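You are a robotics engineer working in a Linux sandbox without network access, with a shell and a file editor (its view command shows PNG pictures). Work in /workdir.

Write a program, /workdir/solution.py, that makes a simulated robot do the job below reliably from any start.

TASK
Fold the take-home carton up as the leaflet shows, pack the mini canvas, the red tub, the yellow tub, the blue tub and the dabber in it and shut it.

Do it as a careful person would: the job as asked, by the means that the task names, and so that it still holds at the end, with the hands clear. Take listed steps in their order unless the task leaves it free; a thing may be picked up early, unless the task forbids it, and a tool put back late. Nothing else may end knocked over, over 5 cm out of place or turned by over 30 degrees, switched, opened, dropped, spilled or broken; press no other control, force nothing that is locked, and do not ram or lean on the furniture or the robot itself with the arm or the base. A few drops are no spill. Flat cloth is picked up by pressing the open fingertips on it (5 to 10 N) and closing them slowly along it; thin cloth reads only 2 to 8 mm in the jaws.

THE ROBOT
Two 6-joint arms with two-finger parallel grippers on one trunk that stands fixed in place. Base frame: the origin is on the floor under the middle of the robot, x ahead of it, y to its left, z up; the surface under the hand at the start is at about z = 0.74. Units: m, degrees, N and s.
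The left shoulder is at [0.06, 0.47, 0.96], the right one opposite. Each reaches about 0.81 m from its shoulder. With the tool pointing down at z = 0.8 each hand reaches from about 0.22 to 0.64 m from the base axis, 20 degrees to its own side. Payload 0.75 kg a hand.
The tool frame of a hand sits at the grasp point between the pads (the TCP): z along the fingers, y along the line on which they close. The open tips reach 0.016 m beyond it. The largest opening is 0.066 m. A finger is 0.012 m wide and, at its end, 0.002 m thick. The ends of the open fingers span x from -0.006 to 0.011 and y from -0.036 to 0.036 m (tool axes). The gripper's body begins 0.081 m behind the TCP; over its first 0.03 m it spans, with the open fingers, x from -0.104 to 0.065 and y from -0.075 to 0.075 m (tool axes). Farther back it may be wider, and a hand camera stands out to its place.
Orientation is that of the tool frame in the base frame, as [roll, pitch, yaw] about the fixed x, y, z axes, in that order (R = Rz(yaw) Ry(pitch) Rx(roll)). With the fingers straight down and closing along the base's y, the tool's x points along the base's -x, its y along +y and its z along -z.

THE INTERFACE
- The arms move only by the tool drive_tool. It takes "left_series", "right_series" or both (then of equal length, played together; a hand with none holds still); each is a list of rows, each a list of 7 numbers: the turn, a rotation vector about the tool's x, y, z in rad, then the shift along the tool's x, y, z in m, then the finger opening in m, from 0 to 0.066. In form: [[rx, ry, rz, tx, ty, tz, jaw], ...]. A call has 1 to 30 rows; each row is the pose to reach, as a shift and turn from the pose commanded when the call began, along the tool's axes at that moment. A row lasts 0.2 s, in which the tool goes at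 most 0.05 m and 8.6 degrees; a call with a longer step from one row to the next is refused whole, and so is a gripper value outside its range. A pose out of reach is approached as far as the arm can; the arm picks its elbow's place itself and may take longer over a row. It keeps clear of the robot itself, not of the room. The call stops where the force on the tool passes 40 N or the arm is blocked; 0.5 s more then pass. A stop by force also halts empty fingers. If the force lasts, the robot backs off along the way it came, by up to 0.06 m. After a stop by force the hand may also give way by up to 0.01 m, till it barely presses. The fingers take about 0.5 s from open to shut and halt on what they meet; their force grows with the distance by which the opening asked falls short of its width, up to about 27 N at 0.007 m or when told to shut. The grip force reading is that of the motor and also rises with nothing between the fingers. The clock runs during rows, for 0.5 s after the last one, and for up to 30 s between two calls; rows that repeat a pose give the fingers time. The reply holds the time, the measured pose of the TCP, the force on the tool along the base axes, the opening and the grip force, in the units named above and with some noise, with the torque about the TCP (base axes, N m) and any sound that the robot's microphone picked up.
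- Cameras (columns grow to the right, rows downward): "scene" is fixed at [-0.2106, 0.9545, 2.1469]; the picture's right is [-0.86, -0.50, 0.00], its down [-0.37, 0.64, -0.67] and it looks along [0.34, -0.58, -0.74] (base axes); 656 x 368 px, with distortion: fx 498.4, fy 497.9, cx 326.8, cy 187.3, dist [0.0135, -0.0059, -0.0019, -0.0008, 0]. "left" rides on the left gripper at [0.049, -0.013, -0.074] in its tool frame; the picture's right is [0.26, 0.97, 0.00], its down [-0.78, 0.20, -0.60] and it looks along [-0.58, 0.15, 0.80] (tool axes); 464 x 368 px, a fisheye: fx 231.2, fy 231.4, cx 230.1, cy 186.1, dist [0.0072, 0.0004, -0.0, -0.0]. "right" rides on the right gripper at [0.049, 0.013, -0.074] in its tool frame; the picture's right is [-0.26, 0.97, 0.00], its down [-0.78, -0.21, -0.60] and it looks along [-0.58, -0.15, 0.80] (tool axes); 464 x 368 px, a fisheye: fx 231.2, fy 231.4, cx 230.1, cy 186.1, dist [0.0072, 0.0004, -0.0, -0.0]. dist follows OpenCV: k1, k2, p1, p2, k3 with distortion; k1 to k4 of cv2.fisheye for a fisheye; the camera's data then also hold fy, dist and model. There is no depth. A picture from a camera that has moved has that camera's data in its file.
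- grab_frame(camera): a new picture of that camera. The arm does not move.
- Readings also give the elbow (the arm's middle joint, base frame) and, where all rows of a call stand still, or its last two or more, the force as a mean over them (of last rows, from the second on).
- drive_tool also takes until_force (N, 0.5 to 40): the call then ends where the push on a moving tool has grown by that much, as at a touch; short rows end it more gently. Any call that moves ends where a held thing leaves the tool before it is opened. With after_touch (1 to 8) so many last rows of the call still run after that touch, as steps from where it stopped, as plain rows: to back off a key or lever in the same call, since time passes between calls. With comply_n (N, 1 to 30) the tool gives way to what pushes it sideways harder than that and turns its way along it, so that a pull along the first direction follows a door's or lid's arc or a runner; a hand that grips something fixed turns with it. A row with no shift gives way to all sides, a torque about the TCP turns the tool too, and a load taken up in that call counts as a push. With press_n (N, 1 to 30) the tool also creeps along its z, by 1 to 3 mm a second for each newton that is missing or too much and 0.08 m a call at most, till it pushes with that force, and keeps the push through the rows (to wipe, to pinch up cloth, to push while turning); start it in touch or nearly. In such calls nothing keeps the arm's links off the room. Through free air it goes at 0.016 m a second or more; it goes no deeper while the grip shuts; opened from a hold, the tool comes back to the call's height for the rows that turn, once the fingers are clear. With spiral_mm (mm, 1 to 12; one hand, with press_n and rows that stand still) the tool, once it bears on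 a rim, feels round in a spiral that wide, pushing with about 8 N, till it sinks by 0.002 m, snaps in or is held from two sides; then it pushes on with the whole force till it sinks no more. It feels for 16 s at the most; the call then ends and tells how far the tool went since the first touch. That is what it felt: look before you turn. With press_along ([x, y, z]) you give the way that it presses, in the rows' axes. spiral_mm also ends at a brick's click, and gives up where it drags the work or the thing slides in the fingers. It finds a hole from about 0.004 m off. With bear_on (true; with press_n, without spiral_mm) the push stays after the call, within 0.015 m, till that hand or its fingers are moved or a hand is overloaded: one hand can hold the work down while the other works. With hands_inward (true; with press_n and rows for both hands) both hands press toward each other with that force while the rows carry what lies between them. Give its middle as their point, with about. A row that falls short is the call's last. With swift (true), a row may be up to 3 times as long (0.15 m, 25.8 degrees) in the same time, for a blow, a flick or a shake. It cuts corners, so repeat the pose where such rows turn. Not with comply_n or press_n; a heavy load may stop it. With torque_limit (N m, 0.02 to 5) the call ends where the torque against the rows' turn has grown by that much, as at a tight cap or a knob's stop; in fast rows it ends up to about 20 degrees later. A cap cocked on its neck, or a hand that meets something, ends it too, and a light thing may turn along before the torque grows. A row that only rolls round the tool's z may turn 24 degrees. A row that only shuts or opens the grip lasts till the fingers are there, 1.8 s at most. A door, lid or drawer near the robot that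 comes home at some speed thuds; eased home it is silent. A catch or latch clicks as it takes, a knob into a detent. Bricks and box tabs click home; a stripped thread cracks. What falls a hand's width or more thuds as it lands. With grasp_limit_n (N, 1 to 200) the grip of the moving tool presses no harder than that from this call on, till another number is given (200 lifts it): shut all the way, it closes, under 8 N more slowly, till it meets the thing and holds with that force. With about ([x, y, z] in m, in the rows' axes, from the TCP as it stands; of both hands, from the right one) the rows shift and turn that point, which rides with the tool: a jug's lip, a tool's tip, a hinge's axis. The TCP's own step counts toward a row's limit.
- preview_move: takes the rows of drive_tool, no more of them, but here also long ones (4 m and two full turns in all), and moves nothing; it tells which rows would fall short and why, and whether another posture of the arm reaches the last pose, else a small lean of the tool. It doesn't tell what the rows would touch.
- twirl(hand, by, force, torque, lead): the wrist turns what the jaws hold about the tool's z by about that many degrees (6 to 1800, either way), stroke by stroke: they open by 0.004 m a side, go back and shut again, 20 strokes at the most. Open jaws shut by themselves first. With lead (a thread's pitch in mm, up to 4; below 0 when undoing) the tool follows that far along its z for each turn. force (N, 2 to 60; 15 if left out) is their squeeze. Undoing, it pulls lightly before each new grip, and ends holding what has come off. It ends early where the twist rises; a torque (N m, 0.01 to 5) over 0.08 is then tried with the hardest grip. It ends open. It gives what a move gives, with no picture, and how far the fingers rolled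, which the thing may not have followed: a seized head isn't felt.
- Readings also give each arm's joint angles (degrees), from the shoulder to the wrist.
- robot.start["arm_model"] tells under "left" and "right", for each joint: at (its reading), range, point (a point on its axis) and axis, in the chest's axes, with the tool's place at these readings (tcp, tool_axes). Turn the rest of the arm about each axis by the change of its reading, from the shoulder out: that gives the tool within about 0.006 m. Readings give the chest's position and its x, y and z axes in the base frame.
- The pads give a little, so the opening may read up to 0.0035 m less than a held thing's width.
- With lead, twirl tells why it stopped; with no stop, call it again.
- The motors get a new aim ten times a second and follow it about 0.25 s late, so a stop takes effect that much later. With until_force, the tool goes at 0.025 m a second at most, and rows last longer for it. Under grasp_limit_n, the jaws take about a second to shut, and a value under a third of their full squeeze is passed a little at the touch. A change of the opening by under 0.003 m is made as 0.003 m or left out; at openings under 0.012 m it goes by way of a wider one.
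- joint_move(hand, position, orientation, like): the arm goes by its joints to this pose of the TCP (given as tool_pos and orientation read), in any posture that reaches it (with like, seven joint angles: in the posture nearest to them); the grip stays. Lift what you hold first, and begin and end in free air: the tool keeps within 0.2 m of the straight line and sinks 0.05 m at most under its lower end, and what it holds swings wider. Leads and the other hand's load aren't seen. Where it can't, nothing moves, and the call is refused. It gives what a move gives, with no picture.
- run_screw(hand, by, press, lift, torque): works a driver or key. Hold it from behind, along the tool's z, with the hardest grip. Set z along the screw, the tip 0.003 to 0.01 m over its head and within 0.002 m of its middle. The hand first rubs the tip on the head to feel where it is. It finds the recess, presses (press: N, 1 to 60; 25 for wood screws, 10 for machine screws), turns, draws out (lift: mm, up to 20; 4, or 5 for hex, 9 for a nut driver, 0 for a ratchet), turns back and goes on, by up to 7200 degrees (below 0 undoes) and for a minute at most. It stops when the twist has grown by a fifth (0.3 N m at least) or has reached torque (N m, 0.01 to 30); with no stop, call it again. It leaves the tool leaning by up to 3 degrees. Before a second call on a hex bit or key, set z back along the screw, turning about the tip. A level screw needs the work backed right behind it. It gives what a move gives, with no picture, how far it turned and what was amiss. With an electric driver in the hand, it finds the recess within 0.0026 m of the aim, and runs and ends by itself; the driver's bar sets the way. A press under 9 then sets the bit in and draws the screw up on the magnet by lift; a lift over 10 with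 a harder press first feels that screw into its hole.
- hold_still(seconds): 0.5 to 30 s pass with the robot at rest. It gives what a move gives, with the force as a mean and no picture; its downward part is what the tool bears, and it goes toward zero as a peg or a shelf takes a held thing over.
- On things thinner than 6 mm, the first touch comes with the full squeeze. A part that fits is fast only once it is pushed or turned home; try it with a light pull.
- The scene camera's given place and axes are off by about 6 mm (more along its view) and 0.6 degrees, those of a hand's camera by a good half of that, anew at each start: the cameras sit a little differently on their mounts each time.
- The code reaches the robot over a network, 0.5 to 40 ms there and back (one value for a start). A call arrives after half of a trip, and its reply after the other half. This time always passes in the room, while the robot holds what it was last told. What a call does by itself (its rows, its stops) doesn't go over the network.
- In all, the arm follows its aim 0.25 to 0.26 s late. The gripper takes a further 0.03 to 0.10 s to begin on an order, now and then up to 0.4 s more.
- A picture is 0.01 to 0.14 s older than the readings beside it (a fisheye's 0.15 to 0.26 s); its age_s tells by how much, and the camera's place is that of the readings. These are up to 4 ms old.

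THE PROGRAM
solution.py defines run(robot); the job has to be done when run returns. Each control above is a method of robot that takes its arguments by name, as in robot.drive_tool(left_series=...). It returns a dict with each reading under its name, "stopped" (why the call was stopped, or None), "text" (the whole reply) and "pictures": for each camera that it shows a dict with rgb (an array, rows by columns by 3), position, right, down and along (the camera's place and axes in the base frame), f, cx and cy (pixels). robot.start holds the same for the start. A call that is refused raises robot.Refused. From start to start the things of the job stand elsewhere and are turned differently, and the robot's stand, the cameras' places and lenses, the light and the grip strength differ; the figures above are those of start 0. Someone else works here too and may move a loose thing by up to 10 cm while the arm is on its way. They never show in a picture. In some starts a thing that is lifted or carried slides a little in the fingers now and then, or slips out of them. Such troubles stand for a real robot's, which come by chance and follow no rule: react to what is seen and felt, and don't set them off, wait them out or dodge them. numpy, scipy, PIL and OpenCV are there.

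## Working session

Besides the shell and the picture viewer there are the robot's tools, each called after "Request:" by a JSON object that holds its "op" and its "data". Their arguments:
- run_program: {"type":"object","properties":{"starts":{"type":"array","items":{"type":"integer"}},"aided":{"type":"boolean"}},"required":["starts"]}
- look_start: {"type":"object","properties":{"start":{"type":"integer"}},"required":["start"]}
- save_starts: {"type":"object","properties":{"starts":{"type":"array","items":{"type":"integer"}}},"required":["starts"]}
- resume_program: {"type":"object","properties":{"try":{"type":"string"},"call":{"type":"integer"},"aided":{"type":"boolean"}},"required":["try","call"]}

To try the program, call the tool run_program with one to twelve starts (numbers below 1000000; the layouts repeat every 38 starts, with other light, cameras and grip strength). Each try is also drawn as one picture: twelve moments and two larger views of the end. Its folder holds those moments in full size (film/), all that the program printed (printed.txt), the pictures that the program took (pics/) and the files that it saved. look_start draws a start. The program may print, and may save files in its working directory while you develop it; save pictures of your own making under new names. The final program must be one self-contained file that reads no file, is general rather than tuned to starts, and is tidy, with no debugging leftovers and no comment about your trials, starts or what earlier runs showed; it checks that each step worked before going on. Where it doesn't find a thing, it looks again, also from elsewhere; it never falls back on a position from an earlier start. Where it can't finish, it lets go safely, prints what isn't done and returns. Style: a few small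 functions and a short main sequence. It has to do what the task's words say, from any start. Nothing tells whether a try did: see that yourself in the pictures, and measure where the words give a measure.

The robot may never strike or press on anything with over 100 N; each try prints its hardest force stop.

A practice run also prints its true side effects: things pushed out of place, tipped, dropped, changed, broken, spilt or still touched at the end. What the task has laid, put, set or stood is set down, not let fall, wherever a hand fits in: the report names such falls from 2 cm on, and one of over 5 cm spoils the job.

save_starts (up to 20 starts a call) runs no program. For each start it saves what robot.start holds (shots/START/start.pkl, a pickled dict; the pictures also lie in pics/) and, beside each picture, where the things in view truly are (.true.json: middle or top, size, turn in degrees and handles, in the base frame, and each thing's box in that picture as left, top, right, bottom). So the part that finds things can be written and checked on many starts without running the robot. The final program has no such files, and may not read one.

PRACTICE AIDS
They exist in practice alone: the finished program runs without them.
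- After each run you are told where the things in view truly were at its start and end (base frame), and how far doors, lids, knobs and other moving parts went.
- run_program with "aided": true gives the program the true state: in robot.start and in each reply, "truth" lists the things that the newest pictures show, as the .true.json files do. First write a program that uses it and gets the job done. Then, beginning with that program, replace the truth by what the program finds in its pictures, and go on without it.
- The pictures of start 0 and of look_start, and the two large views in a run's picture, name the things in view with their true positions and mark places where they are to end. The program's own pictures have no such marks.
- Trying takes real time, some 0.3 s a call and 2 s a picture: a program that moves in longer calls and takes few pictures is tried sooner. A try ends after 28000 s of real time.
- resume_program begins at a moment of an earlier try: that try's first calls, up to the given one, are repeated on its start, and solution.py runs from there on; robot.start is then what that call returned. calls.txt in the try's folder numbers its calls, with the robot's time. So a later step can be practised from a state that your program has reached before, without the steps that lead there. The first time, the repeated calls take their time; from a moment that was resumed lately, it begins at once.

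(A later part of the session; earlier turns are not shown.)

Request:
{"op": "run_program", "data": {"starts": [1,8,9,10,11,14,15,18], "aided": true}}

```text
start 1: the program ran to its end; ended at 274 s after 248 calls; force stops 1, the hardest at 40 N; side effects: none; picture: runs/032_start1/film.png
truly, at the start (base frame, m): take-home carton middle [0.439, -0.062, 0.741], turned 16.0 degrees; mini canvas middle [0.466, -0.38, 0.754], turned 76.0 degrees; take-home carton inside top [0.439, -0.06, 0.743], turned 16.0 degrees; red tub middle [0.318, 0.373, 0.756], turned -61.0 degrees; yellow tub middle [0.381, 0.409, 0.756], turned -21.0 degrees; blue tub middle [0.443, 0.444, 0.756], turned 19.0 degrees; dabber middle [0.576, -0.412, 0.754], turned 166.0 degrees; take-home carton left front ear middle [0.361, -0.211, 0.741], turned to -0.0 degrees (shut 90.0, open 0.0); take-home carton front wall middle [0.472, -0.178, 0.741], turned to -0.0 degrees (shut 90.0, open 0.0); take-home carton left side middle [0.328, -0.093, 0.741], turned to 0.0 degrees (shut 90.0, open 0.0); take-home carton wall top middle [0.479, -0.204, 0.741], turned to -0.0 degrees (shut 90.0, open 0.0); take-home carton inner wall middle [0.486, -0.23, 0.741], turned to 0.0 degrees (shut 90.0, open 0.0); take-home carton left lid wing middle [0.273, 0.141, 0.741], turned to 0.0 degrees (shut 90.0, open 0.0); take-home carton lid middle [0.376, 0.166, 0.741], turned to 0.0 degrees (shut 90.0, open 0.0); take-home carton left back ear middle [0.296, 0.023, 0.741], turned to 0.0 degrees (shut 90.0, open 0.0); take-home carton back wall middle [0.407, 0.055, 0.741], turned to -0.0 degrees (shut 90.0, open 0.0)
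truly, at the end (base frame, m): take-home carton middle [0.403, -0.09, 0.742], turned 0.0 degrees; mini canvas middle [0.466, -0.38, 0.754], turned 76.0 degrees; take-home carton inside top [0.403, -0.089, 0.743], turned 0.0 degrees; red tub middle [0.318, 0.373, 0.756], turned -61.0 degrees; yellow tub middle [0.381, 0.409, 0.756], turned -21.0 degrees; blue tub middle [0.443, 0.444, 0.756], turned 19.0 degrees; dabber middle [0.576, -0.412, 0.754], turned 166.0 degrees; take-home carton right front ear middle [0.482, -0.208, 0.768], turned to 33.1 degrees (shut 90.0, open 0.0); take-home carton right side middle [0.498, -0.091, 0.765], turned to 82.0 degrees (shut 90.0, open 0.0); take-home carton front wall middle [0.403, -0.211, 0.742], turned to 0.8 degrees (shut 90.0, open 0.0); take-home carton wall top middle [0.403, -0.238, 0.742], turned to 0.2 degrees (shut 90.0, open 0.0); take-home carton lid middle [0.404, 0.146, 0.741], turned to 0.0 degrees (shut 90.0, open 0.0); take-home carton back wall middle [0.404, 0.031, 0.742], turned to -0.0 degrees (shut 90.0, open 0.0); take-home carton right back ear middle [0.515, 0.024, 0.763], turned to -38.6 degrees (shut 90.0, open 0.0); take-home carton left front ear middle [0.338, -0.189, 0.768], turned to 79.6 degrees (shut 90.0, open 0.0); take-home carton inner wall middle [0.403, -0.265, 0.743], turned to 0.0 degrees (shut 90.0, open 0.0)
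truly, parts that move: take-home carton left front ear turns from 90 (shut) to 0 (open) degrees: -0 at the start, -72.7 to 159.7 on the way, 79.6 at the end; take-home carton front wall turns from 90 (shut) to 0 (open) degrees: -0 at the start, -0 to 1 on the way, 0.8 at the end; take-home carton left side turns from 90 (shut) to 0 (open) degrees: 0 at the start, 0 to 160.7 on the way, 84 at the end; take-home carton wall top turns from 90 (shut) to 0 (open) degrees: -0 at the start, -0.1 to 0.2 on the way, 0.2 at the end; take-home carton inner wall turns from 90 (shut) to 0 (open) degrees: 0 at the start, 0 to 0 on the way, 0 at the end; take-home carton left lid wing turns from 90 (shut) to 0 (open) degrees: 0 at the start, 0 to 2.9 on the way, 1.3 at the end; take-home carton lid turns from 90 (shut) to 0 (open) degrees: 0 at the start, -0.2 to 0.3 on the way, 0 at the end; take-home carton left back ear turns from 90 (shut) to 0 (open) degrees: 0 at the start, -71.3 to 1.2 on the way, -37 at the end

start 8: the program ran to its end; ended at 562 s after 508 calls; force stops 1, the hardest at 40 N; side effects: none; picture: runs/032_start8/film.png
truly, at the start (base frame, m): take-home carton middle [0.376, -0.053, 0.741], turned -5.0 degrees; mini canvas middle [0.491, -0.358, 0.754], turned 94.0 degrees; take-home carton inside top [0.376, -0.051, 0.743], turned -5.0 degrees; red tub middle [0.341, 0.435, 0.756], turned -110.0 degrees; yellow tub middle [0.408, 0.411, 0.756], turned -70.0 degrees; blue tub middle [0.476, 0.386, 0.756], turned -30.0 degrees; dabber middle [0.606, -0.355, 0.754], turned -176.0 degrees; take-home carton front wall middle [0.366, -0.173, 0.741], turned to -0.0 degrees (shut 90.0, open 0.0); take-home carton wall top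 middle [0.364, -0.201, 0.741], turned to -0.0 degrees (shut 90.0, open 0.0); take-home carton left front ear middle [0.251, -0.165, 0.741], turned to -0.0 degrees (shut 90.0, open 0.0); take-home carton inner wall middle [0.362, -0.227, 0.741], turned to 0.0 degrees (shut 90.0, open 0.0); take-home carton left side middle [0.261, -0.043, 0.741], turned to -0.0 degrees (shut 90.0, open 0.0); take-home carton right front ear middle [0.481, -0.185, 0.741], turned to -0.0 degrees (shut 90.0, open 0.0); take-home carton right side middle [0.492, -0.063, 0.741], turned to 0.0 degrees (shut 90.0, open 0.0); take-home carton left lid wing middle [0.291, 0.194, 0.741], turned to 0.0 degrees (shut 90.0, open 0.0); take-home carton lid middle [0.396, 0.182, 0.741], turned to 0.0 degrees (shut 90.0, open 0.0)
truly, at the end (base frame, m): take-home carton middle [0.399, -0.082, 0.741], turned -3.0 degrees; mini canvas middle [0.494, -0.357, 0.754], turned 94.0 degrees; take-home carton inside top [0.399, -0.08, 0.743], turned -3.0 degrees; red tub middle [0.341, 0.435, 0.756], turned -110.0 degrees; yellow tub middle [0.408, 0.411, 0.756], turned -70.0 degrees; blue tub middle [0.476, 0.386, 0.756], turned -30.0 degrees; dabber middle [0.609, -0.354, 0.754], turned -176.0 degrees; take-home carton wall top middle [0.394, -0.175, 0.79], turned to 86.7 degrees (shut 90.0, open 0.0); take-home carton inner wall middle [0.394, -0.172, 0.766], turned to 92.4 degrees (shut 90.0, open 0.0); take-home carton front wall middle [0.394, -0.179, 0.766], turned to 89.4 degrees (shut 90.0, open 0.0); take-home carton left front ear middle [0.332, -0.172, 0.766], turned to 89.6 degrees (shut 90.0, open 0.0); take-home carton left side middle [0.307, -0.077, 0.766], turned to 90.0 degrees (shut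 90.0, open 0.0); take-home carton lid flap middle [0.409, 0.127, 0.919], turned to 91.2 degrees (shut 90.0, open 0.0); take-home carton right side middle [0.491, -0.087, 0.766], turned to 89.0 degrees (shut 90.0, open 0.0); take-home carton left back ear middle [0.339, 0.018, 0.765], turned to 82.4 degrees (shut 90.0, open 0.0); take-home carton right back ear middle [0.468, 0.009, 0.766], turned to 87.5 degrees (shut 90.0, open 0.0)
truly, parts that move: take-home carton front wall turns from 90 (shut) to 0 (open) degrees: -0 at the start, -0 to 92.1 on the way, 89.4 at the end; take-home carton wall top turns from 90 (shut) to 0 (open) degrees: -0 at the start, -0 to 97.6 on the way, 86.7 at the end; take-home carton left front ear turns from 90 (shut) to 0 (open) degrees: -0 at the start, -73.3 to 164.4 on the way, 89.6 at the end; take-home carton inner wall turns from 90 (shut) to 0 (open) degrees: 0 at the start, 0 to 109.1 on the way, 92.4 at the end; take-home carton left side turns from 90 (shut) to 0 (open) degrees: -0 at the start, -0 to 160.9 on the way, 90 at the end; take-home carton right front ear turns from 90 (shut) to 0 (open) degrees: -0 at the start, -78.9 to 158.1 on the way, 89.6 at the end; take-home carton right side turns from 90 (shut) to 0 (open) degrees: 0 at the start, 0 to 162.5 on the way, 89 at the end; take-home carton left lid wing turns from 90 (shut) to 0 (open) degrees: 0 at the start, 0 to 172 on the way, 68.7 at the end

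start 9: the program ran to its end; ended at 283 s after 260 calls; force stops 2, the hardest at 40 N; side effects: none; picture: runs/032_start9/film.png
truly, at the start (base frame, m): take-home carton middle [0.422, -0.07, 0.741], turned 35.0 degrees; mini canvas middle [0.543, -0.386, 0.754], turned -89.0 degrees; take-home carton inside top [0.421, -0.069, 0.743], turned 35.0 degrees; red tub middle [0.356, 0.432, 0.756], turned -88.0 degrees; yellow tub middle [0.428, 0.434, 0.756], turned -48.0 degrees; blue tub middle [0.5, 0.437, 0.756], turned -8.0 degrees; dabber middle [0.427, -0.383, 0.754], turned 1.0 degrees; take-home carton left side middle [0.327, -0.136, 0.741], turned to 0.0 degrees (shut 90.0, open 0.0); take-home carton left front ear middle [0.397, -0.236, 0.741], turned to 0.0 degrees (shut 90.0, open 0.0); take-home carton front wall middle [0.491, -0.169, 0.741], turned to -0.0 degrees (shut 90.0, open 0.0); take-home carton wall top middle [0.506, -0.191, 0.741], turned to -0.0 degrees (shut 90.0, open 0.0); take-home carton inner wall middle [0.522, -0.214, 0.741], turned to -0.0 degrees (shut 90.0, open 0.0); take-home carton left back ear middle [0.258, -0.037, 0.741], turned to 0.0 degrees (shut 90.0, open 0.0); take-home carton back wall middle [0.353, 0.029, 0.741], turned to -0.0 degrees (shut 90.0, open 0.0); take-home carton right side middle [0.517, -0.004, 0.741], turned to -0.0 degrees (shut 90.0, open 0.0); take-home carton right front ear middle [0.586, -0.104, 0.741], turned to -0.0 degrees (shut 90.0, open 0.0)
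truly, at the end (base frame, m): take-home carton middle [0.41, -0.09, 0.742], turned -1.0 degrees; take-home carton inside top [0.411, -0.089, 0.743], turned -1.0 degrees; red tub middle [0.356, 0.432, 0.756], turned -88.0 degrees; yellow tub middle [0.428, 0.434, 0.756], turned -48.0 degrees; blue tub middle [0.5, 0.437, 0.756], turned -8.0 degrees; dabber middle [0.427, -0.383, 0.754], turned 1.0 degrees; take-home carton right side middle [0.505, -0.092, 0.765], turned to 82.8 degrees (shut 90.0, open 0.0); take-home carton front wall middle [0.409, -0.211, 0.742], turned to 0.8 degrees (shut 90.0, open 0.0); take-home carton left back ear middle [0.301, 0.025, 0.764], turned to -40.8 degrees (shut 90.0, open 0.0); take-home carton wall top middle [0.408, -0.238, 0.742], turned to 0.3 degrees (shut 90.0, open 0.0); take-home carton back wall middle [0.412, 0.031, 0.741], turned to -0.0 degrees (shut 90.0, open 0.0); take-home carton left front ear middle [0.344, -0.188, 0.768], turned to 79.4 degrees (shut 90.0, open 0.0); take-home carton inner wall middle [0.408, -0.265, 0.743], turned to 0.2 degrees (shut 90.0, open 0.0); take-home carton left side middle [0.317, -0.089, 0.766], turned to 84.2 degrees (shut 90.0, open 0.0); take-home carton lid middle [0.414, 0.146, 0.741], turned to 0.0 degrees (shut 90.0, open 0.0); take-home carton right back ear middle [0.524, 0.022, 0.763], turned to -40.8 degrees (shut 90.0, open 0.0)
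truly, parts that move: take-home carton left side turns from 90 (shut) to 0 (open) degrees: 0 at the start, 0 to 162.1 on the way, 84.2 at the end; take-home carton left front ear turns from 90 (shut) to 0 (open) degrees: 0 at the start, -78.9 to 156.6 on the way, 79.4 at the end; take-home carton front wall turns from 90 (shut) to 0 (open) degrees: -0 at the start, -0.5 to 1.3 on the way, 0.8 at the end; take-home carton wall top turns from 90 (shut) to 0 (open) degrees: -0 at the start, -0 to 0.4 on the way, 0.3 at the end; take-home carton inner wall turns from 90 (shut) to 0 (open) degrees: -0 at the start, -0 to 0.2 on the way, 0.2 at the end; take-home carton left back ear turns from 90 (shut) to 0 (open) degrees: 0 at the start, -78.8 to 0 on the way, -40.8 at the end; take-home carton back wall turns from 90 (shut) to 0 (open) degrees: -0 at the start, -1.6 to 5.4 on the way, -0 at the end; take-home carton right side turns from 90 (shut) to 0 (open) degrees: -0 at the start, -0 to 162.9 on the way, 82.8 at the end

start 10: the program ran to its end; ended at 278 s after 263 calls; force stops 3, the hardest at 44 N; side effects: none; picture: runs/032_start10/film.png
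truly, at the start (base frame, m): take-home carton middle [0.393, -0.104, 0.741], turned 13.0 degrees; mini canvas middle [0.592, -0.386, 0.754], turned -63.0 degrees; take-home carton inside top [0.392, -0.102, 0.743], turned 13.0 degrees; red tub middle [0.482, 0.366, 0.756], turned -94.0 degrees; yellow tub middle [0.553, 0.362, 0.756], turned -54.0 degrees; blue tub middle [0.625, 0.357, 0.756], turned -14.0 degrees; dabber middle [0.488, -0.434, 0.754], turned 27.0 degrees; take-home carton lid flap middle [0.312, 0.234, 0.741], turned to 0.0 degrees (shut 90.0, open 0.0); take-home carton lid middle [0.338, 0.126, 0.741], turned to -0.0 degrees (shut 90.0, open 0.0); take-home carton right lid wing middle [0.44, 0.154, 0.741], turned to 0.0 degrees (shut 90.0, open 0.0); take-home carton left side middle [0.28, -0.131, 0.741], turned to 0.0 degrees (shut 90.0, open 0.0); take-home carton left lid wing middle [0.234, 0.104, 0.741], turned to 0.0 degrees (shut 90.0, open 0.0); take-home carton left front ear middle [0.309, -0.25, 0.741], turned to -0.0 degrees (shut 90.0, open 0.0); take-home carton back wall middle [0.364, 0.014, 0.741], turned to -0.0 degrees (shut 90.0, open 0.0); take-home carton right back ear middle [0.477, 0.04, 0.741], turned to 0.0 degrees (shut 90.0, open 0.0); take-home carton front wall middle [0.421, -0.221, 0.741], turned to -0.0 degrees (shut 90.0, open 0.0)
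truly, at the end (base frame, m): take-home carton middle [0.414, -0.097, 0.742], turned -1.0 degrees; mini canvas middle [0.592, -0.386, 0.754], turned -63.0 degrees; take-home carton inside top [0.414, -0.095, 0.743], turned -1.0 degrees; red tub middle [0.482, 0.366, 0.756], turned -94.0 degrees; blue tub middle [0.625, 0.357, 0.756], turned -14.0 degrees; dabber middle [0.488, -0.434, 0.754], turned 27.0 degrees; take-home carton right front ear middle [0.493, -0.217, 0.767], turned to 28.1 degrees (shut 90.0, open 0.0); take-home carton right side middle [0.509, -0.098, 0.765], turned to 81.9 degrees (shut 90.0, open 0.0); take-home carton front wall middle [0.412, -0.217, 0.742], turned to 0.8 degrees (shut 90.0, open 0.0); take-home carton wall top middle [0.411, -0.245, 0.742], turned to 0.2 degrees (shut 90.0, open 0.0); take-home carton left front ear middle [0.346, -0.194, 0.769], turned to 79.5 degrees (shut 90.0, open 0.0); take-home carton inner wall middle [0.411, -0.272, 0.743], turned to 0.8 degrees (shut 90.0, open 0.0); take-home carton left back ear middle [0.303, 0.019, 0.763], turned to -40.3 degrees (shut 90.0, open 0.0); take-home carton back wall middle [0.415, 0.024, 0.742], turned to -0.0 degrees (shut 90.0, open 0.0); take-home carton left side middle [0.319, -0.095, 0.765], turned to 82.2 degrees (shut 90.0, open 0.0); take-home carton lid middle [0.417, 0.14, 0.741], turned to 0.0 degrees (shut 90.0, open 0.0)
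truly, parts that move: take-home carton lid flap turns from 90 (shut) to 0 (open) degrees: 0 at the start, 0 to 0 on the way, 0 at the end; take-home carton lid turns from 90 (shut) to 0 (open) degrees: -0 at the start, -0.5 to 9 on the way, 0 at the end; take-home carton right lid wing turns from 90 (shut) to 0 (open) degrees: 0 at the start, 0 to 5.9 on the way, 1.3 at the end; take-home carton left side turns from 90 (shut) to 0 (open) degrees: 0 at the start, -0.1 to 162.1 on the way, 82.2 at the end; take-home carton left lid wing turns from 90 (shut) to 0 (open) degrees: 0 at the start, 0 to 0.1 on the way, 0.1 at the end; take-home carton left front ear turns from 90 (shut) to 0 (open) degrees: -0 at the start, -78.9 to 155.7 on the way, 79.5 at the end; take-home carton back wall turns from 90 (shut) to 0 (open) degrees: -0 at the start, -1.4 to 5.8 on the way, -0 at the end; take-home carton right back ear turns from 90 (shut) to 0 (open) degrees: 0 at the start, -83.1 to 1 on the way, -38 at the end

start 11: the program ran to its end; ended at 337 s after 350 calls; force stops 0; side effects: none; picture: runs/032_start11/film.png
truly, at the start (base frame, m): take-home carton middle [0.391, -0.121, 0.741], turned 0.0 degrees; mini canvas middle [0.353, -0.409, 0.754], turned 57.0 degrees; take-home carton inside top [0.391, -0.119, 0.743], turned 0.0 degrees; red tub middle [0.39, 0.338, 0.756], turned -98.0 degrees; yellow tub middle [0.461, 0.328, 0.756], turned -58.0 degrees; blue tub middle [0.533, 0.318, 0.756], turned -18.0 degrees; dabber middle [0.446, -0.477, 0.754], turned 147.0 degrees; take-home carton left lid wing middle [0.284, 0.118, 0.741], turned to 0.0 degrees (shut 90.0, open 0.0); take-home carton lid middle [0.39, 0.115, 0.741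], turned to 0.0 degrees (shut 90.0, open 0.0); take-home carton lid flap middle [0.389, 0.226, 0.741], turned to 0.0 degrees (shut 90.0, open 0.0); take-home carton left back ear middle [0.275, -0.001, 0.741], turned to 0.0 degrees (shut 90.0, open 0.0); take-home carton back wall middle [0.39, 0.0, 0.741], turned to -0.0 degrees (shut 90.0, open 0.0); take-home carton right lid wing middle [0.495, 0.119, 0.741], turned to 0.0 degrees (shut 90.0, open 0.0); take-home carton left side middle [0.276, -0.122, 0.741], turned to 0.0 degrees (shut 90.0, open 0.0); take-home carton left front ear middle [0.277, -0.244, 0.741], turned to -0.0 degrees (shut 90.0, open 0.0); take-home carton front wall middle [0.392, -0.242, 0.741], turned to -0.0 degrees (shut 90.0, open 0.0)
truly, at the end (base frame, m): take-home carton middle [0.387, -0.107, 0.742], turned -4.0 degrees; mini canvas middle [0.353, -0.409, 0.754], turned 57.0 degrees; take-home carton inside top [0.387, -0.105, 0.743], turned -4.0 degrees; red tub middle [0.39, 0.338, 0.756], turned -98.0 degrees; yellow tub middle [0.461, 0.328, 0.756], turned -58.0 degrees; blue tub middle [0.533, 0.318, 0.756], turned -18.0 degrees; dabber middle [0.446, -0.477, 0.754], turned 147.0 degrees; take-home carton lid middle [0.404, 0.129, 0.741], turned to 0.0 degrees (shut 90.0, open 0.0); take-home carton back wall middle [0.395, 0.013, 0.741], turned to -0.0 degrees (shut 90.0, open 0.0); take-home carton right lid wing middle [0.509, 0.124, 0.742], turned to 1.4 degrees (shut 90.0, open 0.0); take-home carton right back ear middle [0.503, 0.005, 0.759], turned to 1.0 degrees (shut 90.0, open 0.0); take-home carton left lid wing middle [0.298, 0.139, 0.742], turned to 0.0 degrees (shut 90.0, open 0.0); take-home carton lid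 flap middle [0.411, 0.239, 0.741], turned to -0.0 degrees (shut 90.0, open 0.0); take-home carton left back ear middle [0.28, 0.021, 0.742], turned to -0.0 degrees (shut 90.0, open 0.0); take-home carton right side middle [0.495, -0.115, 0.758], turned to 44.4 degrees (shut 90.0, open 0.0); tub board middle [0.47, 0.335, 0.749], turned -98.0 degrees
truly, parts that move: take-home carton left lid wing turns from 90 (shut) to 0 (open) degrees: 0 at the start, 0 to 0 on the way, 0 at the end; take-home carton lid turns from 90 (shut) to 0 (open) degrees: 0 at the start, 0 to 9 on the way, 0 at the end; take-home carton lid flap turns from 90 (shut) to 0 (open) degrees: 0 at the start, 0 to 0 on the way, -0 at the end; take-home carton left back ear turns from 90 (shut) to 0 (open) degrees: 0 at the start, 0 to 0 on the way, -0 at the end; take-home carton back wall turns from 90 (shut) to 0 (open) degrees: -0 at the start, -0 to 6 on the way, -0 at the end; take-home carton right lid wing turns from 90 (shut) to 0 (open) degrees: 0 at the start, 0 to 6.1 on the way, 1.4 at the end; take-home carton left side turns from 90 (shut) to 0 (open) degrees: 0 at the start, -0.1 to 13.9 on the way, 1.1 at the end; take-home carton left front ear turns from 90 (shut) to 0 (open) degrees: -0 at the start, -0.1 to -0 on the way, -0.1 at the end

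start 14: the program ran to its end; ended at 268 s after 283 calls; force stops 1, the hardest at 40 N; side effects: none; picture: runs/032_start14/film.png
truly, at the start (base frame, m): take-home carton middle [0.345, -0.093, 0.741], turned 7.0 degrees; mini canvas middle [0.345, -0.439, 0.754], turned 101.0 degrees; take-home carton inside top [0.344, -0.092, 0.743], turned 7.0 degrees; red tub middle [0.287, 0.366, 0.756], turned -84.0 degrees; yellow tub middle [0.359, 0.374, 0.756], turned -44.0 degrees; blue tub middle [0.43, 0.381, 0.756], turned -4.0 degrees; dabber middle [0.459, -0.423, 0.754], turned -169.0 degrees; take-home carton front wall middle [0.36, -0.213, 0.741], turned to -0.0 degrees (shut 90.0, open 0.0); take-home carton left side middle [0.23, -0.108, 0.741], turned to 0.0 degrees (shut 90.0, open 0.0); take-home carton wall top middle [0.363, -0.24, 0.741], turned to -0.0 degrees (shut 90.0, open 0.0); take-home carton left front ear middle [0.245, -0.229, 0.741], turned to -0.0 degrees (shut 90.0, open 0.0); take-home carton inner wall middle [0.367, -0.267, 0.741], turned to 0.0 degrees (shut 90.0, open 0.0); take-home carton right side middle [0.459, -0.079, 0.741], turned to 0.0 degrees (shut 90.0, open 0.0); take-home carton lid middle [0.315, 0.141, 0.741], turned to 0.0 degrees (shut 90.0, open 0.0); take-home carton right lid wing middle [0.419, 0.158, 0.741], turned to 0.0 degrees (shut 90.0, open 0.0); take-home carton lid flap middle [0.301, 0.251, 0.741], turned to 0.0 degrees (shut 90.0, open 0.0)
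truly, at the end (base frame, m): take-home carton middle [0.448, -0.121, 0.742], turned 2.0 degrees; mini canvas middle [0.345, -0.439, 0.754], turned 101.0 degrees; take-home carton inside top [0.448, -0.119, 0.743], turned 2.0 degrees; yellow tub middle [0.359, 0.374, 0.756], turned -44.0 degrees; blue tub middle [0.43, 0.381, 0.756], turned -4.0 degrees; dabber middle [0.459, -0.423, 0.754], turned -169.0 degrees; take-home carton back wall middle [0.444, 0.0, 0.742], turned to -0.0 degrees (shut 90.0, open 0.0); take-home carton right back ear middle [0.56, 0.003, 0.742], turned to 0.1 degrees (shut 90.0, open 0.0); take-home carton left back ear middle [0.329, -0.005, 0.742], turned to 0.0 degrees (shut 90.0, open 0.0); take-home carton left side middle [0.332, -0.125, 0.742], turned to 0.0 degrees (shut 90.0, open 0.0); take-home carton right side middle [0.564, -0.117, 0.742], turned to 0.0 degrees (shut 90.0, open 0.0); take-home carton front wall middle [0.452, -0.242, 0.742], turned to 0.1 degrees (shut 90.0, open 0.0); take-home carton lid middle [0.44, 0.115, 0.741], turned to 0.0 degrees (shut 90.0, open 0.0); take-home carton left front ear middle [0.337, -0.247, 0.742], turned to 0.0 degrees (shut 90.0, open 0.0); take-home carton wall top middle [0.453, -0.269, 0.742], turned to 0.0 degrees (shut 90.0, open 0.0); take-home carton inner wall middle [0.454, -0.296, 0.742], turned to 0.0 degrees (shut 90.0, open 0.0)
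truly, parts that move: take-home carton front wall turns from 90 (shut) to 0 (open) degrees: -0 at the start, -0 to 0.1 on the way, 0.1 at the end; take-home carton left side turns from 90 (shut) to 0 (open) degrees: 0 at the start, 0 to 0 on the way, 0 at the end; take-home carton wall top turns from 90 (shut) to 0 (open) degrees: -0 at the start, -0 to -0 on the way, 0 at the end; take-home carton left front ear turns from 90 (shut) to 0 (open) degrees: -0 at the start, -0 to -0 on the way, 0 at the end; take-home carton inner wall turns from 90 (shut) to 0 (open) degrees: 0 at the start, 0 to 0 on the way, 0 at the end; take-home carton right side turns from 90 (shut) to 0 (open) degrees: 0 at the start, 0 to 0 on the way, 0 at the end; take-home carton lid turns from 90 (shut) to 0 (open) degrees: 0 at the start, -0.1 to 0.1 on the way, 0 at the end; take-home carton right lid wing turns from 90 (shut) to 0 (open) degrees: 0 at the start, 0 to 0.2 on the way, 0.2 at the end

start 15: the program ran to its end; ended at 283 s after 267 calls; force stops 0; side effects: none; picture: runs/032_start15/film.png
truly, at the start (base frame, m): take-home carton middle [0.418, -0.075, 0.741], turned 2.0 degrees; mini canvas middle [0.511, -0.337, 0.754], turned -70.0 degrees; take-home carton inside top [0.418, -0.073, 0.743], turned 2.0 degrees; red tub middle [0.462, 0.522, 0.756], turned 165.0 degrees; yellow tub middle [0.444, 0.453, 0.756], turned -155.0 degrees; blue tub middle [0.426, 0.383, 0.756], turned -115.0 degrees; dabber middle [0.401, -0.372, 0.754], turned 20.0 degrees; take-home carton left side middle [0.303, -0.08, 0.741], turned to 0.0 degrees (shut 90.0, open 0.0); take-home carton left front ear middle [0.308, -0.202, 0.741], turned to -0.0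 degrees (shut 90.0, open 0.0); take-home carton left back ear middle [0.298, 0.04, 0.741], turned to 0.0 degrees (shut 90.0, open 0.0); take-home carton front wall middle [0.423, -0.196, 0.741], turned to -0.0 degrees (shut 90.0, open 0.0); take-home carton back wall middle [0.413, 0.046, 0.741], turned to -0.0 degrees (shut 90.0, open 0.0); take-home carton wall top middle [0.424, -0.223, 0.741], turned to -0.0 degrees (shut 90.0, open 0.0); take-home carton inner wall middle [0.425, -0.25, 0.741], turned to 0.0 degrees (shut 90.0, open 0.0); take-home carton right side middle [0.534, -0.07, 0.741], turned to 0.0 degrees (shut 90.0, open 0.0); take-home carton lid flap middle [0.404, 0.272, 0.741], turned to 0.0 degrees (shut 90.0, open 0.0)
truly, at the end (base frame, m): take-home carton middle [0.411, -0.093, 0.742], turned 0.0 degrees; mini canvas middle [0.515, -0.35, 0.754], turned -73.0 degrees; take-home carton inside top [0.411, -0.091, 0.743], turned 0.0 degrees; red tub middle [0.462, 0.522, 0.756], turned 165.0 degrees; yellow tub middle [0.444, 0.453, 0.756], turned -155.0 degrees; blue tub middle [0.426, 0.383, 0.756], turned -115.0 degrees; dabber middle [0.404, -0.378, 0.754], turned 17.0 degrees; take-home carton right front ear middle [0.491, -0.212, 0.767], turned to 28.0 degrees (shut 90.0, open 0.0); take-home carton right side middle [0.506, -0.093, 0.765], turned to 82.1 degrees (shut 90.0, open 0.0); take-home carton front wall middle [0.41, -0.213, 0.742], turned to 0.8 degrees (shut 90.0, open 0.0); take-home carton wall top middle [0.41, -0.241, 0.742], turned to 0.0 degrees (shut 90.0, open 0.0); take-home carton left back ear middle [0.302, 0.024, 0.763], turned to -34.9 degrees (shut 90.0, open 0.0); take-home carton back wall middle [0.412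, 0.028, 0.742], turned to -0.0 degrees (shut 90.0, open 0.0); take-home carton inner wall middle [0.409, -0.268, 0.743], turned to 0.4 degrees (shut 90.0, open 0.0); take-home carton left front ear middle [0.344, -0.19, 0.769], turned to 81.5 degrees (shut 90.0, open 0.0); take-home carton left side middle [0.316, -0.092, 0.765], turned to 82.6 degrees (shut 90.0, open 0.0)
truly, parts that move: take-home carton left side turns from 90 (shut) to 0 (open) degrees: 0 at the start, 0 to 160.4 on the way, 82.6 at the end; take-home carton left front ear turns from 90 (shut) to 0 (open) degrees: -0 at the start, -71.2 to 163 on the way, 81.5 at the end; take-home carton left back ear turns from 90 (shut) to 0 (open) degrees: 0 at the start, -69.4 to 1.1 on the way, -34.9 at the end; take-home carton front wall turns from 90 (shut) to 0 (open) degrees: -0 at the start, -1.5 to 1.7 on the way, 0.8 at the end; take-home carton back wall turns from 90 (shut) to 0 (open) degrees: -0 at the start, -1.9 to 5.4 on the way, -0 at the end; take-home carton wall top turns from 90 (shut) to 0 (open) degrees: -0 at the start, -0 to 0.8 on the way, 0 at the end; take-home carton inner wall turns from 90 (shut) to 0 (open) degrees: 0 at the start, 0 to 0.4 on the way, 0.4 at the end; take-home carton right side turns from 90 (shut) to 0 (open) degrees: 0 at the start, 0 to 162.5 on the way, 82.1 at the end

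start 18: the program ran to its end; ended at 345 s after 337 calls; force stops 0; side effects: none; picture: runs/032_start18/film.png
truly, at the start (base frame, m): take-home carton middle [0.378, -0.072, 0.741], turned 6.0 degrees; mini canvas middle [0.502, -0.435, 0.754], turned -124.0 degrees; take-home carton inside top [0.378, -0.07, 0.743], turned 6.0 degrees; red tub middle [0.416, 0.445, 0.756], turned -112.0 degrees; yellow tub middle [0.483, 0.418, 0.756], turned -72.0 degrees; blue tub middle [0.549, 0.391, 0.756], turned -32.0 degrees; dabber middle [0.41, -0.366, 0.754], turned -34.0 degrees; take-home carton left side middle [0.263, -0.084, 0.741], turned to -0.0 degrees (shut 90.0, open 0.0); take-home carton lid middle [0.354, 0.163, 0.741], turned to -0.0 degrees (shut 90.0, open 0.0); take-home carton left lid wing middle [0.248, 0.155, 0.741], turned to 0.0 degrees (shut 90.0, open 0.0); take-home carton back wall middle [0.366, 0.048, 0.741], turned to -0.0 degrees (shut 90.0, open 0.0); take-home carton left back ear middle [0.251, 0.036, 0.741], turned to 0.0 degrees (shut 90.0, open 0.0); take-home carton lid flap middle [0.342, 0.274, 0.741], turned to 0.0 degrees (shut 90.0, open 0.0); take-home carton left front ear middle [0.276, -0.206, 0.741], turned to -0.0 degrees (shut 90.0, open 0.0); take-home carton right lid wing middle [0.458, 0.178, 0.741], turned to 0.0 degrees (shut 90.0, open 0.0); take-home carton front wall middle [0.391, -0.192, 0.741], turned to -0.0 degrees (shut 90.0, open 0.0)
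truly, at the end (base frame, m): take-home carton middle [0.386, -0.104, 0.742], turned 0.0 degrees; mini canvas middle [0.502, -0.438, 0.754], turned -123.0 degrees; take-home carton inside top [0.386, -0.102, 0.743], turned 0.0 degrees; red tub middle [0.416, 0.445, 0.756], turned -112.0 degrees; yellow tub middle [0.483, 0.418, 0.756], turned -72.0 degrees; blue tub middle [0.549, 0.391, 0.756], turned -32.0 degrees; dabber middle [0.409, -0.371, 0.754], turned -33.0 degrees; canvas board middle [0.452, -0.405, 0.749], turned -123.0 degrees; take-home carton inner wall middle [0.385, -0.279, 0.743], turned to 0.6 degrees (shut 90.0, open 0.0); take-home carton wall top middle [0.385, -0.252, 0.742], turned to 0.7 degrees (shut 90.0, open 0.0); take-home carton front wall middle [0.385, -0.225, 0.742], turned to 0.5 degrees (shut 90.0, open 0.0); take-home carton right front ear middle [0.494, -0.227, 0.758], turned to 0.0 degrees (shut 90.0, open 0.0); take-home carton left front ear middle [0.27, -0.226, 0.742], turned to 1.1 degrees (shut 90.0, open 0.0); take-home carton right side middle [0.495, -0.104, 0.758], turned to 42.5 degrees (shut 90.0, open 0.0); take-home carton right back ear middle [0.495, 0.016, 0.758], turned to 1.0 degrees (shut 90.0, open 0.0); take-home carton left side middle [0.27, -0.104, 0.742], turned to 0.2 degrees (shut 90.0, open 0.0)
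truly, parts that move: take-home carton left side turns from 90 (shut) to 0 (open) degrees: -0 at the start, -0 to 3.9 on the way, 0.2 at the end; take-home carton lid turns from 90 (shut) to 0 (open) degrees: -0 at the start, -0.1 to 1.8 on the way, 0 at the end; take-home carton left lid wing turns from 90 (shut) to 0 (open) degrees: 0 at the start, 0 to 0 on the way, 0 at the end; take-home carton back wall turns from 90 (shut) to 0 (open) degrees: -0 at the start, -0 to 5.6 on the way, -0 at the end; take-home carton left back ear turns from 90 (shut) to 0 (open) degrees: 0 at the start, 0 to 0.1 on the way, 0.1 at the end; take-home carton lid flap turns from 90 (shut) to 0 (open) degrees: 0 at the start, 0 to 0 on the way, -0 at the end; take-home carton left front ear turns from 90 (shut) to 0 (open) degrees: -0 at the start, -0.4 to 1.3 on the way, 1.1 at the end; take-home carton right lid wing turns from 90 (shut) to 0 (open) degrees: 0 at the start, 0 to 1.6 on the way, 1.4 at the end
```

```bash
cd /workdir; ls runs | tail -12; ls -la --time-style=full-iso runs/032_start8 runs/032_start1 | head -40; cat f.sh; wc dev/*.py
```

```text
031_start10
031_start15
031_start18
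031_start8
032_start1
032_start10
032_start11
032_start14
032_start15
032_start18
032_start8
032_start9
runs/032_start1:
total 35476
drwxr-xr-x  4 agent agent     4096 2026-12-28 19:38:07.527473971 +0000 .
drwxr-xr-x 75 agent agent     4096 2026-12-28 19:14:29.647537646 +0000 ..
-rw-r--r--  1 agent agent     5482 1970-01-01 00:00:00.000000000 +0000 calls.txt
drwxr-xr-x  2 agent agent     4096 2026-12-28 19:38:07.495473972 +0000 film
-rw-r--r--  1 agent agent  1313702 1970-01-01 00:00:00.000000000 +0000 film.png
-rw-r--r--  1 agent agent 34534920 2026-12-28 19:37:31.015475610 +0000 log.pkl
-rw-r--r--  1 agent agent    13027 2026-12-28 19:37:39.971475208 +0000 log.txt
drwxr-xr-x  2 agent agent     4096 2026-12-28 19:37:30.851181235 +0000 pics
-rw-r--r--  1 agent agent        0 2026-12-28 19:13:49.327539457 +0000 printed.txt
-rw-r--r--  1 agent agent    66747 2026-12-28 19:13:48.812207524 +0000 solution.py
-rw-r--r--  1 agent agent   359620 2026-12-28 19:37:39.974090281 +0000 states.pkl

runs/032_start8:
total 75196
drwxr-xr-x  4 agent agent     4096 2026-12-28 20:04:28.223402983 +0000 .
drwxr-xr-x 75 agent agent     4096 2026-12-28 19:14:29.647537646 +0000 ..
-rw-r--r--  1 agent agent    11463 1970-01-01 00:00:00.000000000 +0000 calls.txt
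drwxr-xr-x  2 agent agent     4096 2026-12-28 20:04:28.179402985 +0000 film
-rw-r--r--  1 agent agent  1429958 1970-01-01 00:00:00.000000000 +0000 film.png
-rw-r--r--  1 agent agent 74794712 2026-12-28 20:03:45.323404910 +0000 log.pkl
-rw-r--r--  1 agent agent    25426 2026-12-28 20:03:48.803404754 +0000 log.txt
drwxr-xr-x  2 agent agent    12288 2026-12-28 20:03:45.228187550 +0000 pics
-rw-r--r--  1 agent agent        0 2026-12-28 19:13:49.603733478 +0000 printed.txt
-rw-r--r--  1 agent agent    66747 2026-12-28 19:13:49.095083742 +0000 solution.py
-rw-r--r--  1 agent agent   623621 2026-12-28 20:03:48.805203617 +0000 states.pkl
#!/bin/bash
grep -v -e '^ see' -e '^  *[lr]:' -e '^ *$' -e ' lay t' -e 'back t' "$@" | cut -c1-165
   169   1656  11406 dev/act1.py
   219   2242  15425 dev/act2.py
   213   2161  15004 dev/act3.py
   240   2508  17293 dev/act4.py
   335   3661  25171 dev/act5.py
   331   3539  24383 dev/act6.py
   359   3858  26831 dev/act7.py
   378   4033  28235 dev/act8.py
   389   4202  29390 dev/act9.py
    32    310   1858 dev/cam0.py
    66    322   3647 dev/core0.py
    24     54   1375 dev/e1.py
    21     49    999 dev/e2.py
    15     33    813 dev/e3.py
    23     60   1375 dev/e4.py
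    18     56   1217 dev/e5.py
    26     84   1810 dev/e6.py
    21     58   1245 dev/e7.py
    26     87   1925 dev/e8.py
    24     72   1462 dev/e9.py
     9     30    709 dev/f1.py
     2      3     94 dev/f2.py
     5     10    324 dev/f3.py
     6     19    257 dev/f4.py
     6     13    246 dev/f5.py
     4      8    193 dev/f6.py
    35    120   1735 dev/f7.py
     4     16    422 dev/f8.py
    29     85   1292 dev/g1.py
    54    386   4063 dev/g2.py
    22     91   1428 dev/g3.py
    52    232   3251 dev/g4.py
    25     90   1383 dev/g5.py
    40    347   2652 dev/g6.py
    20    115    817 dev/geo1.py
    36    128   2065 dev/h1.py
    36     93   2396 dev/h2.py
     2      4     76 dev/i0.py
    12     36    618 dev/i1.py
     4     14    211 dev/i2.py
     5     13    181 dev/i3.py
    66    555   4021 dev/j1.py
    25    291   1651 dev/kin0.py
   127    424   8081 dev/lab0.py
    92    498   6507 dev/lab1.py
    50    490   3023 dev/model0.py
    43    207   3352 dev/p1.py
    36    123   2420 dev/p2.py
    36    130   2786 dev/p3.py
    58    227   4051 dev/p4.py
   145   1453  10010 dev/rig1.py
   147   1457  10056 dev/rig2.py
   141   1475   9417 dev/track0.py
  4303  38228 300652 total
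```

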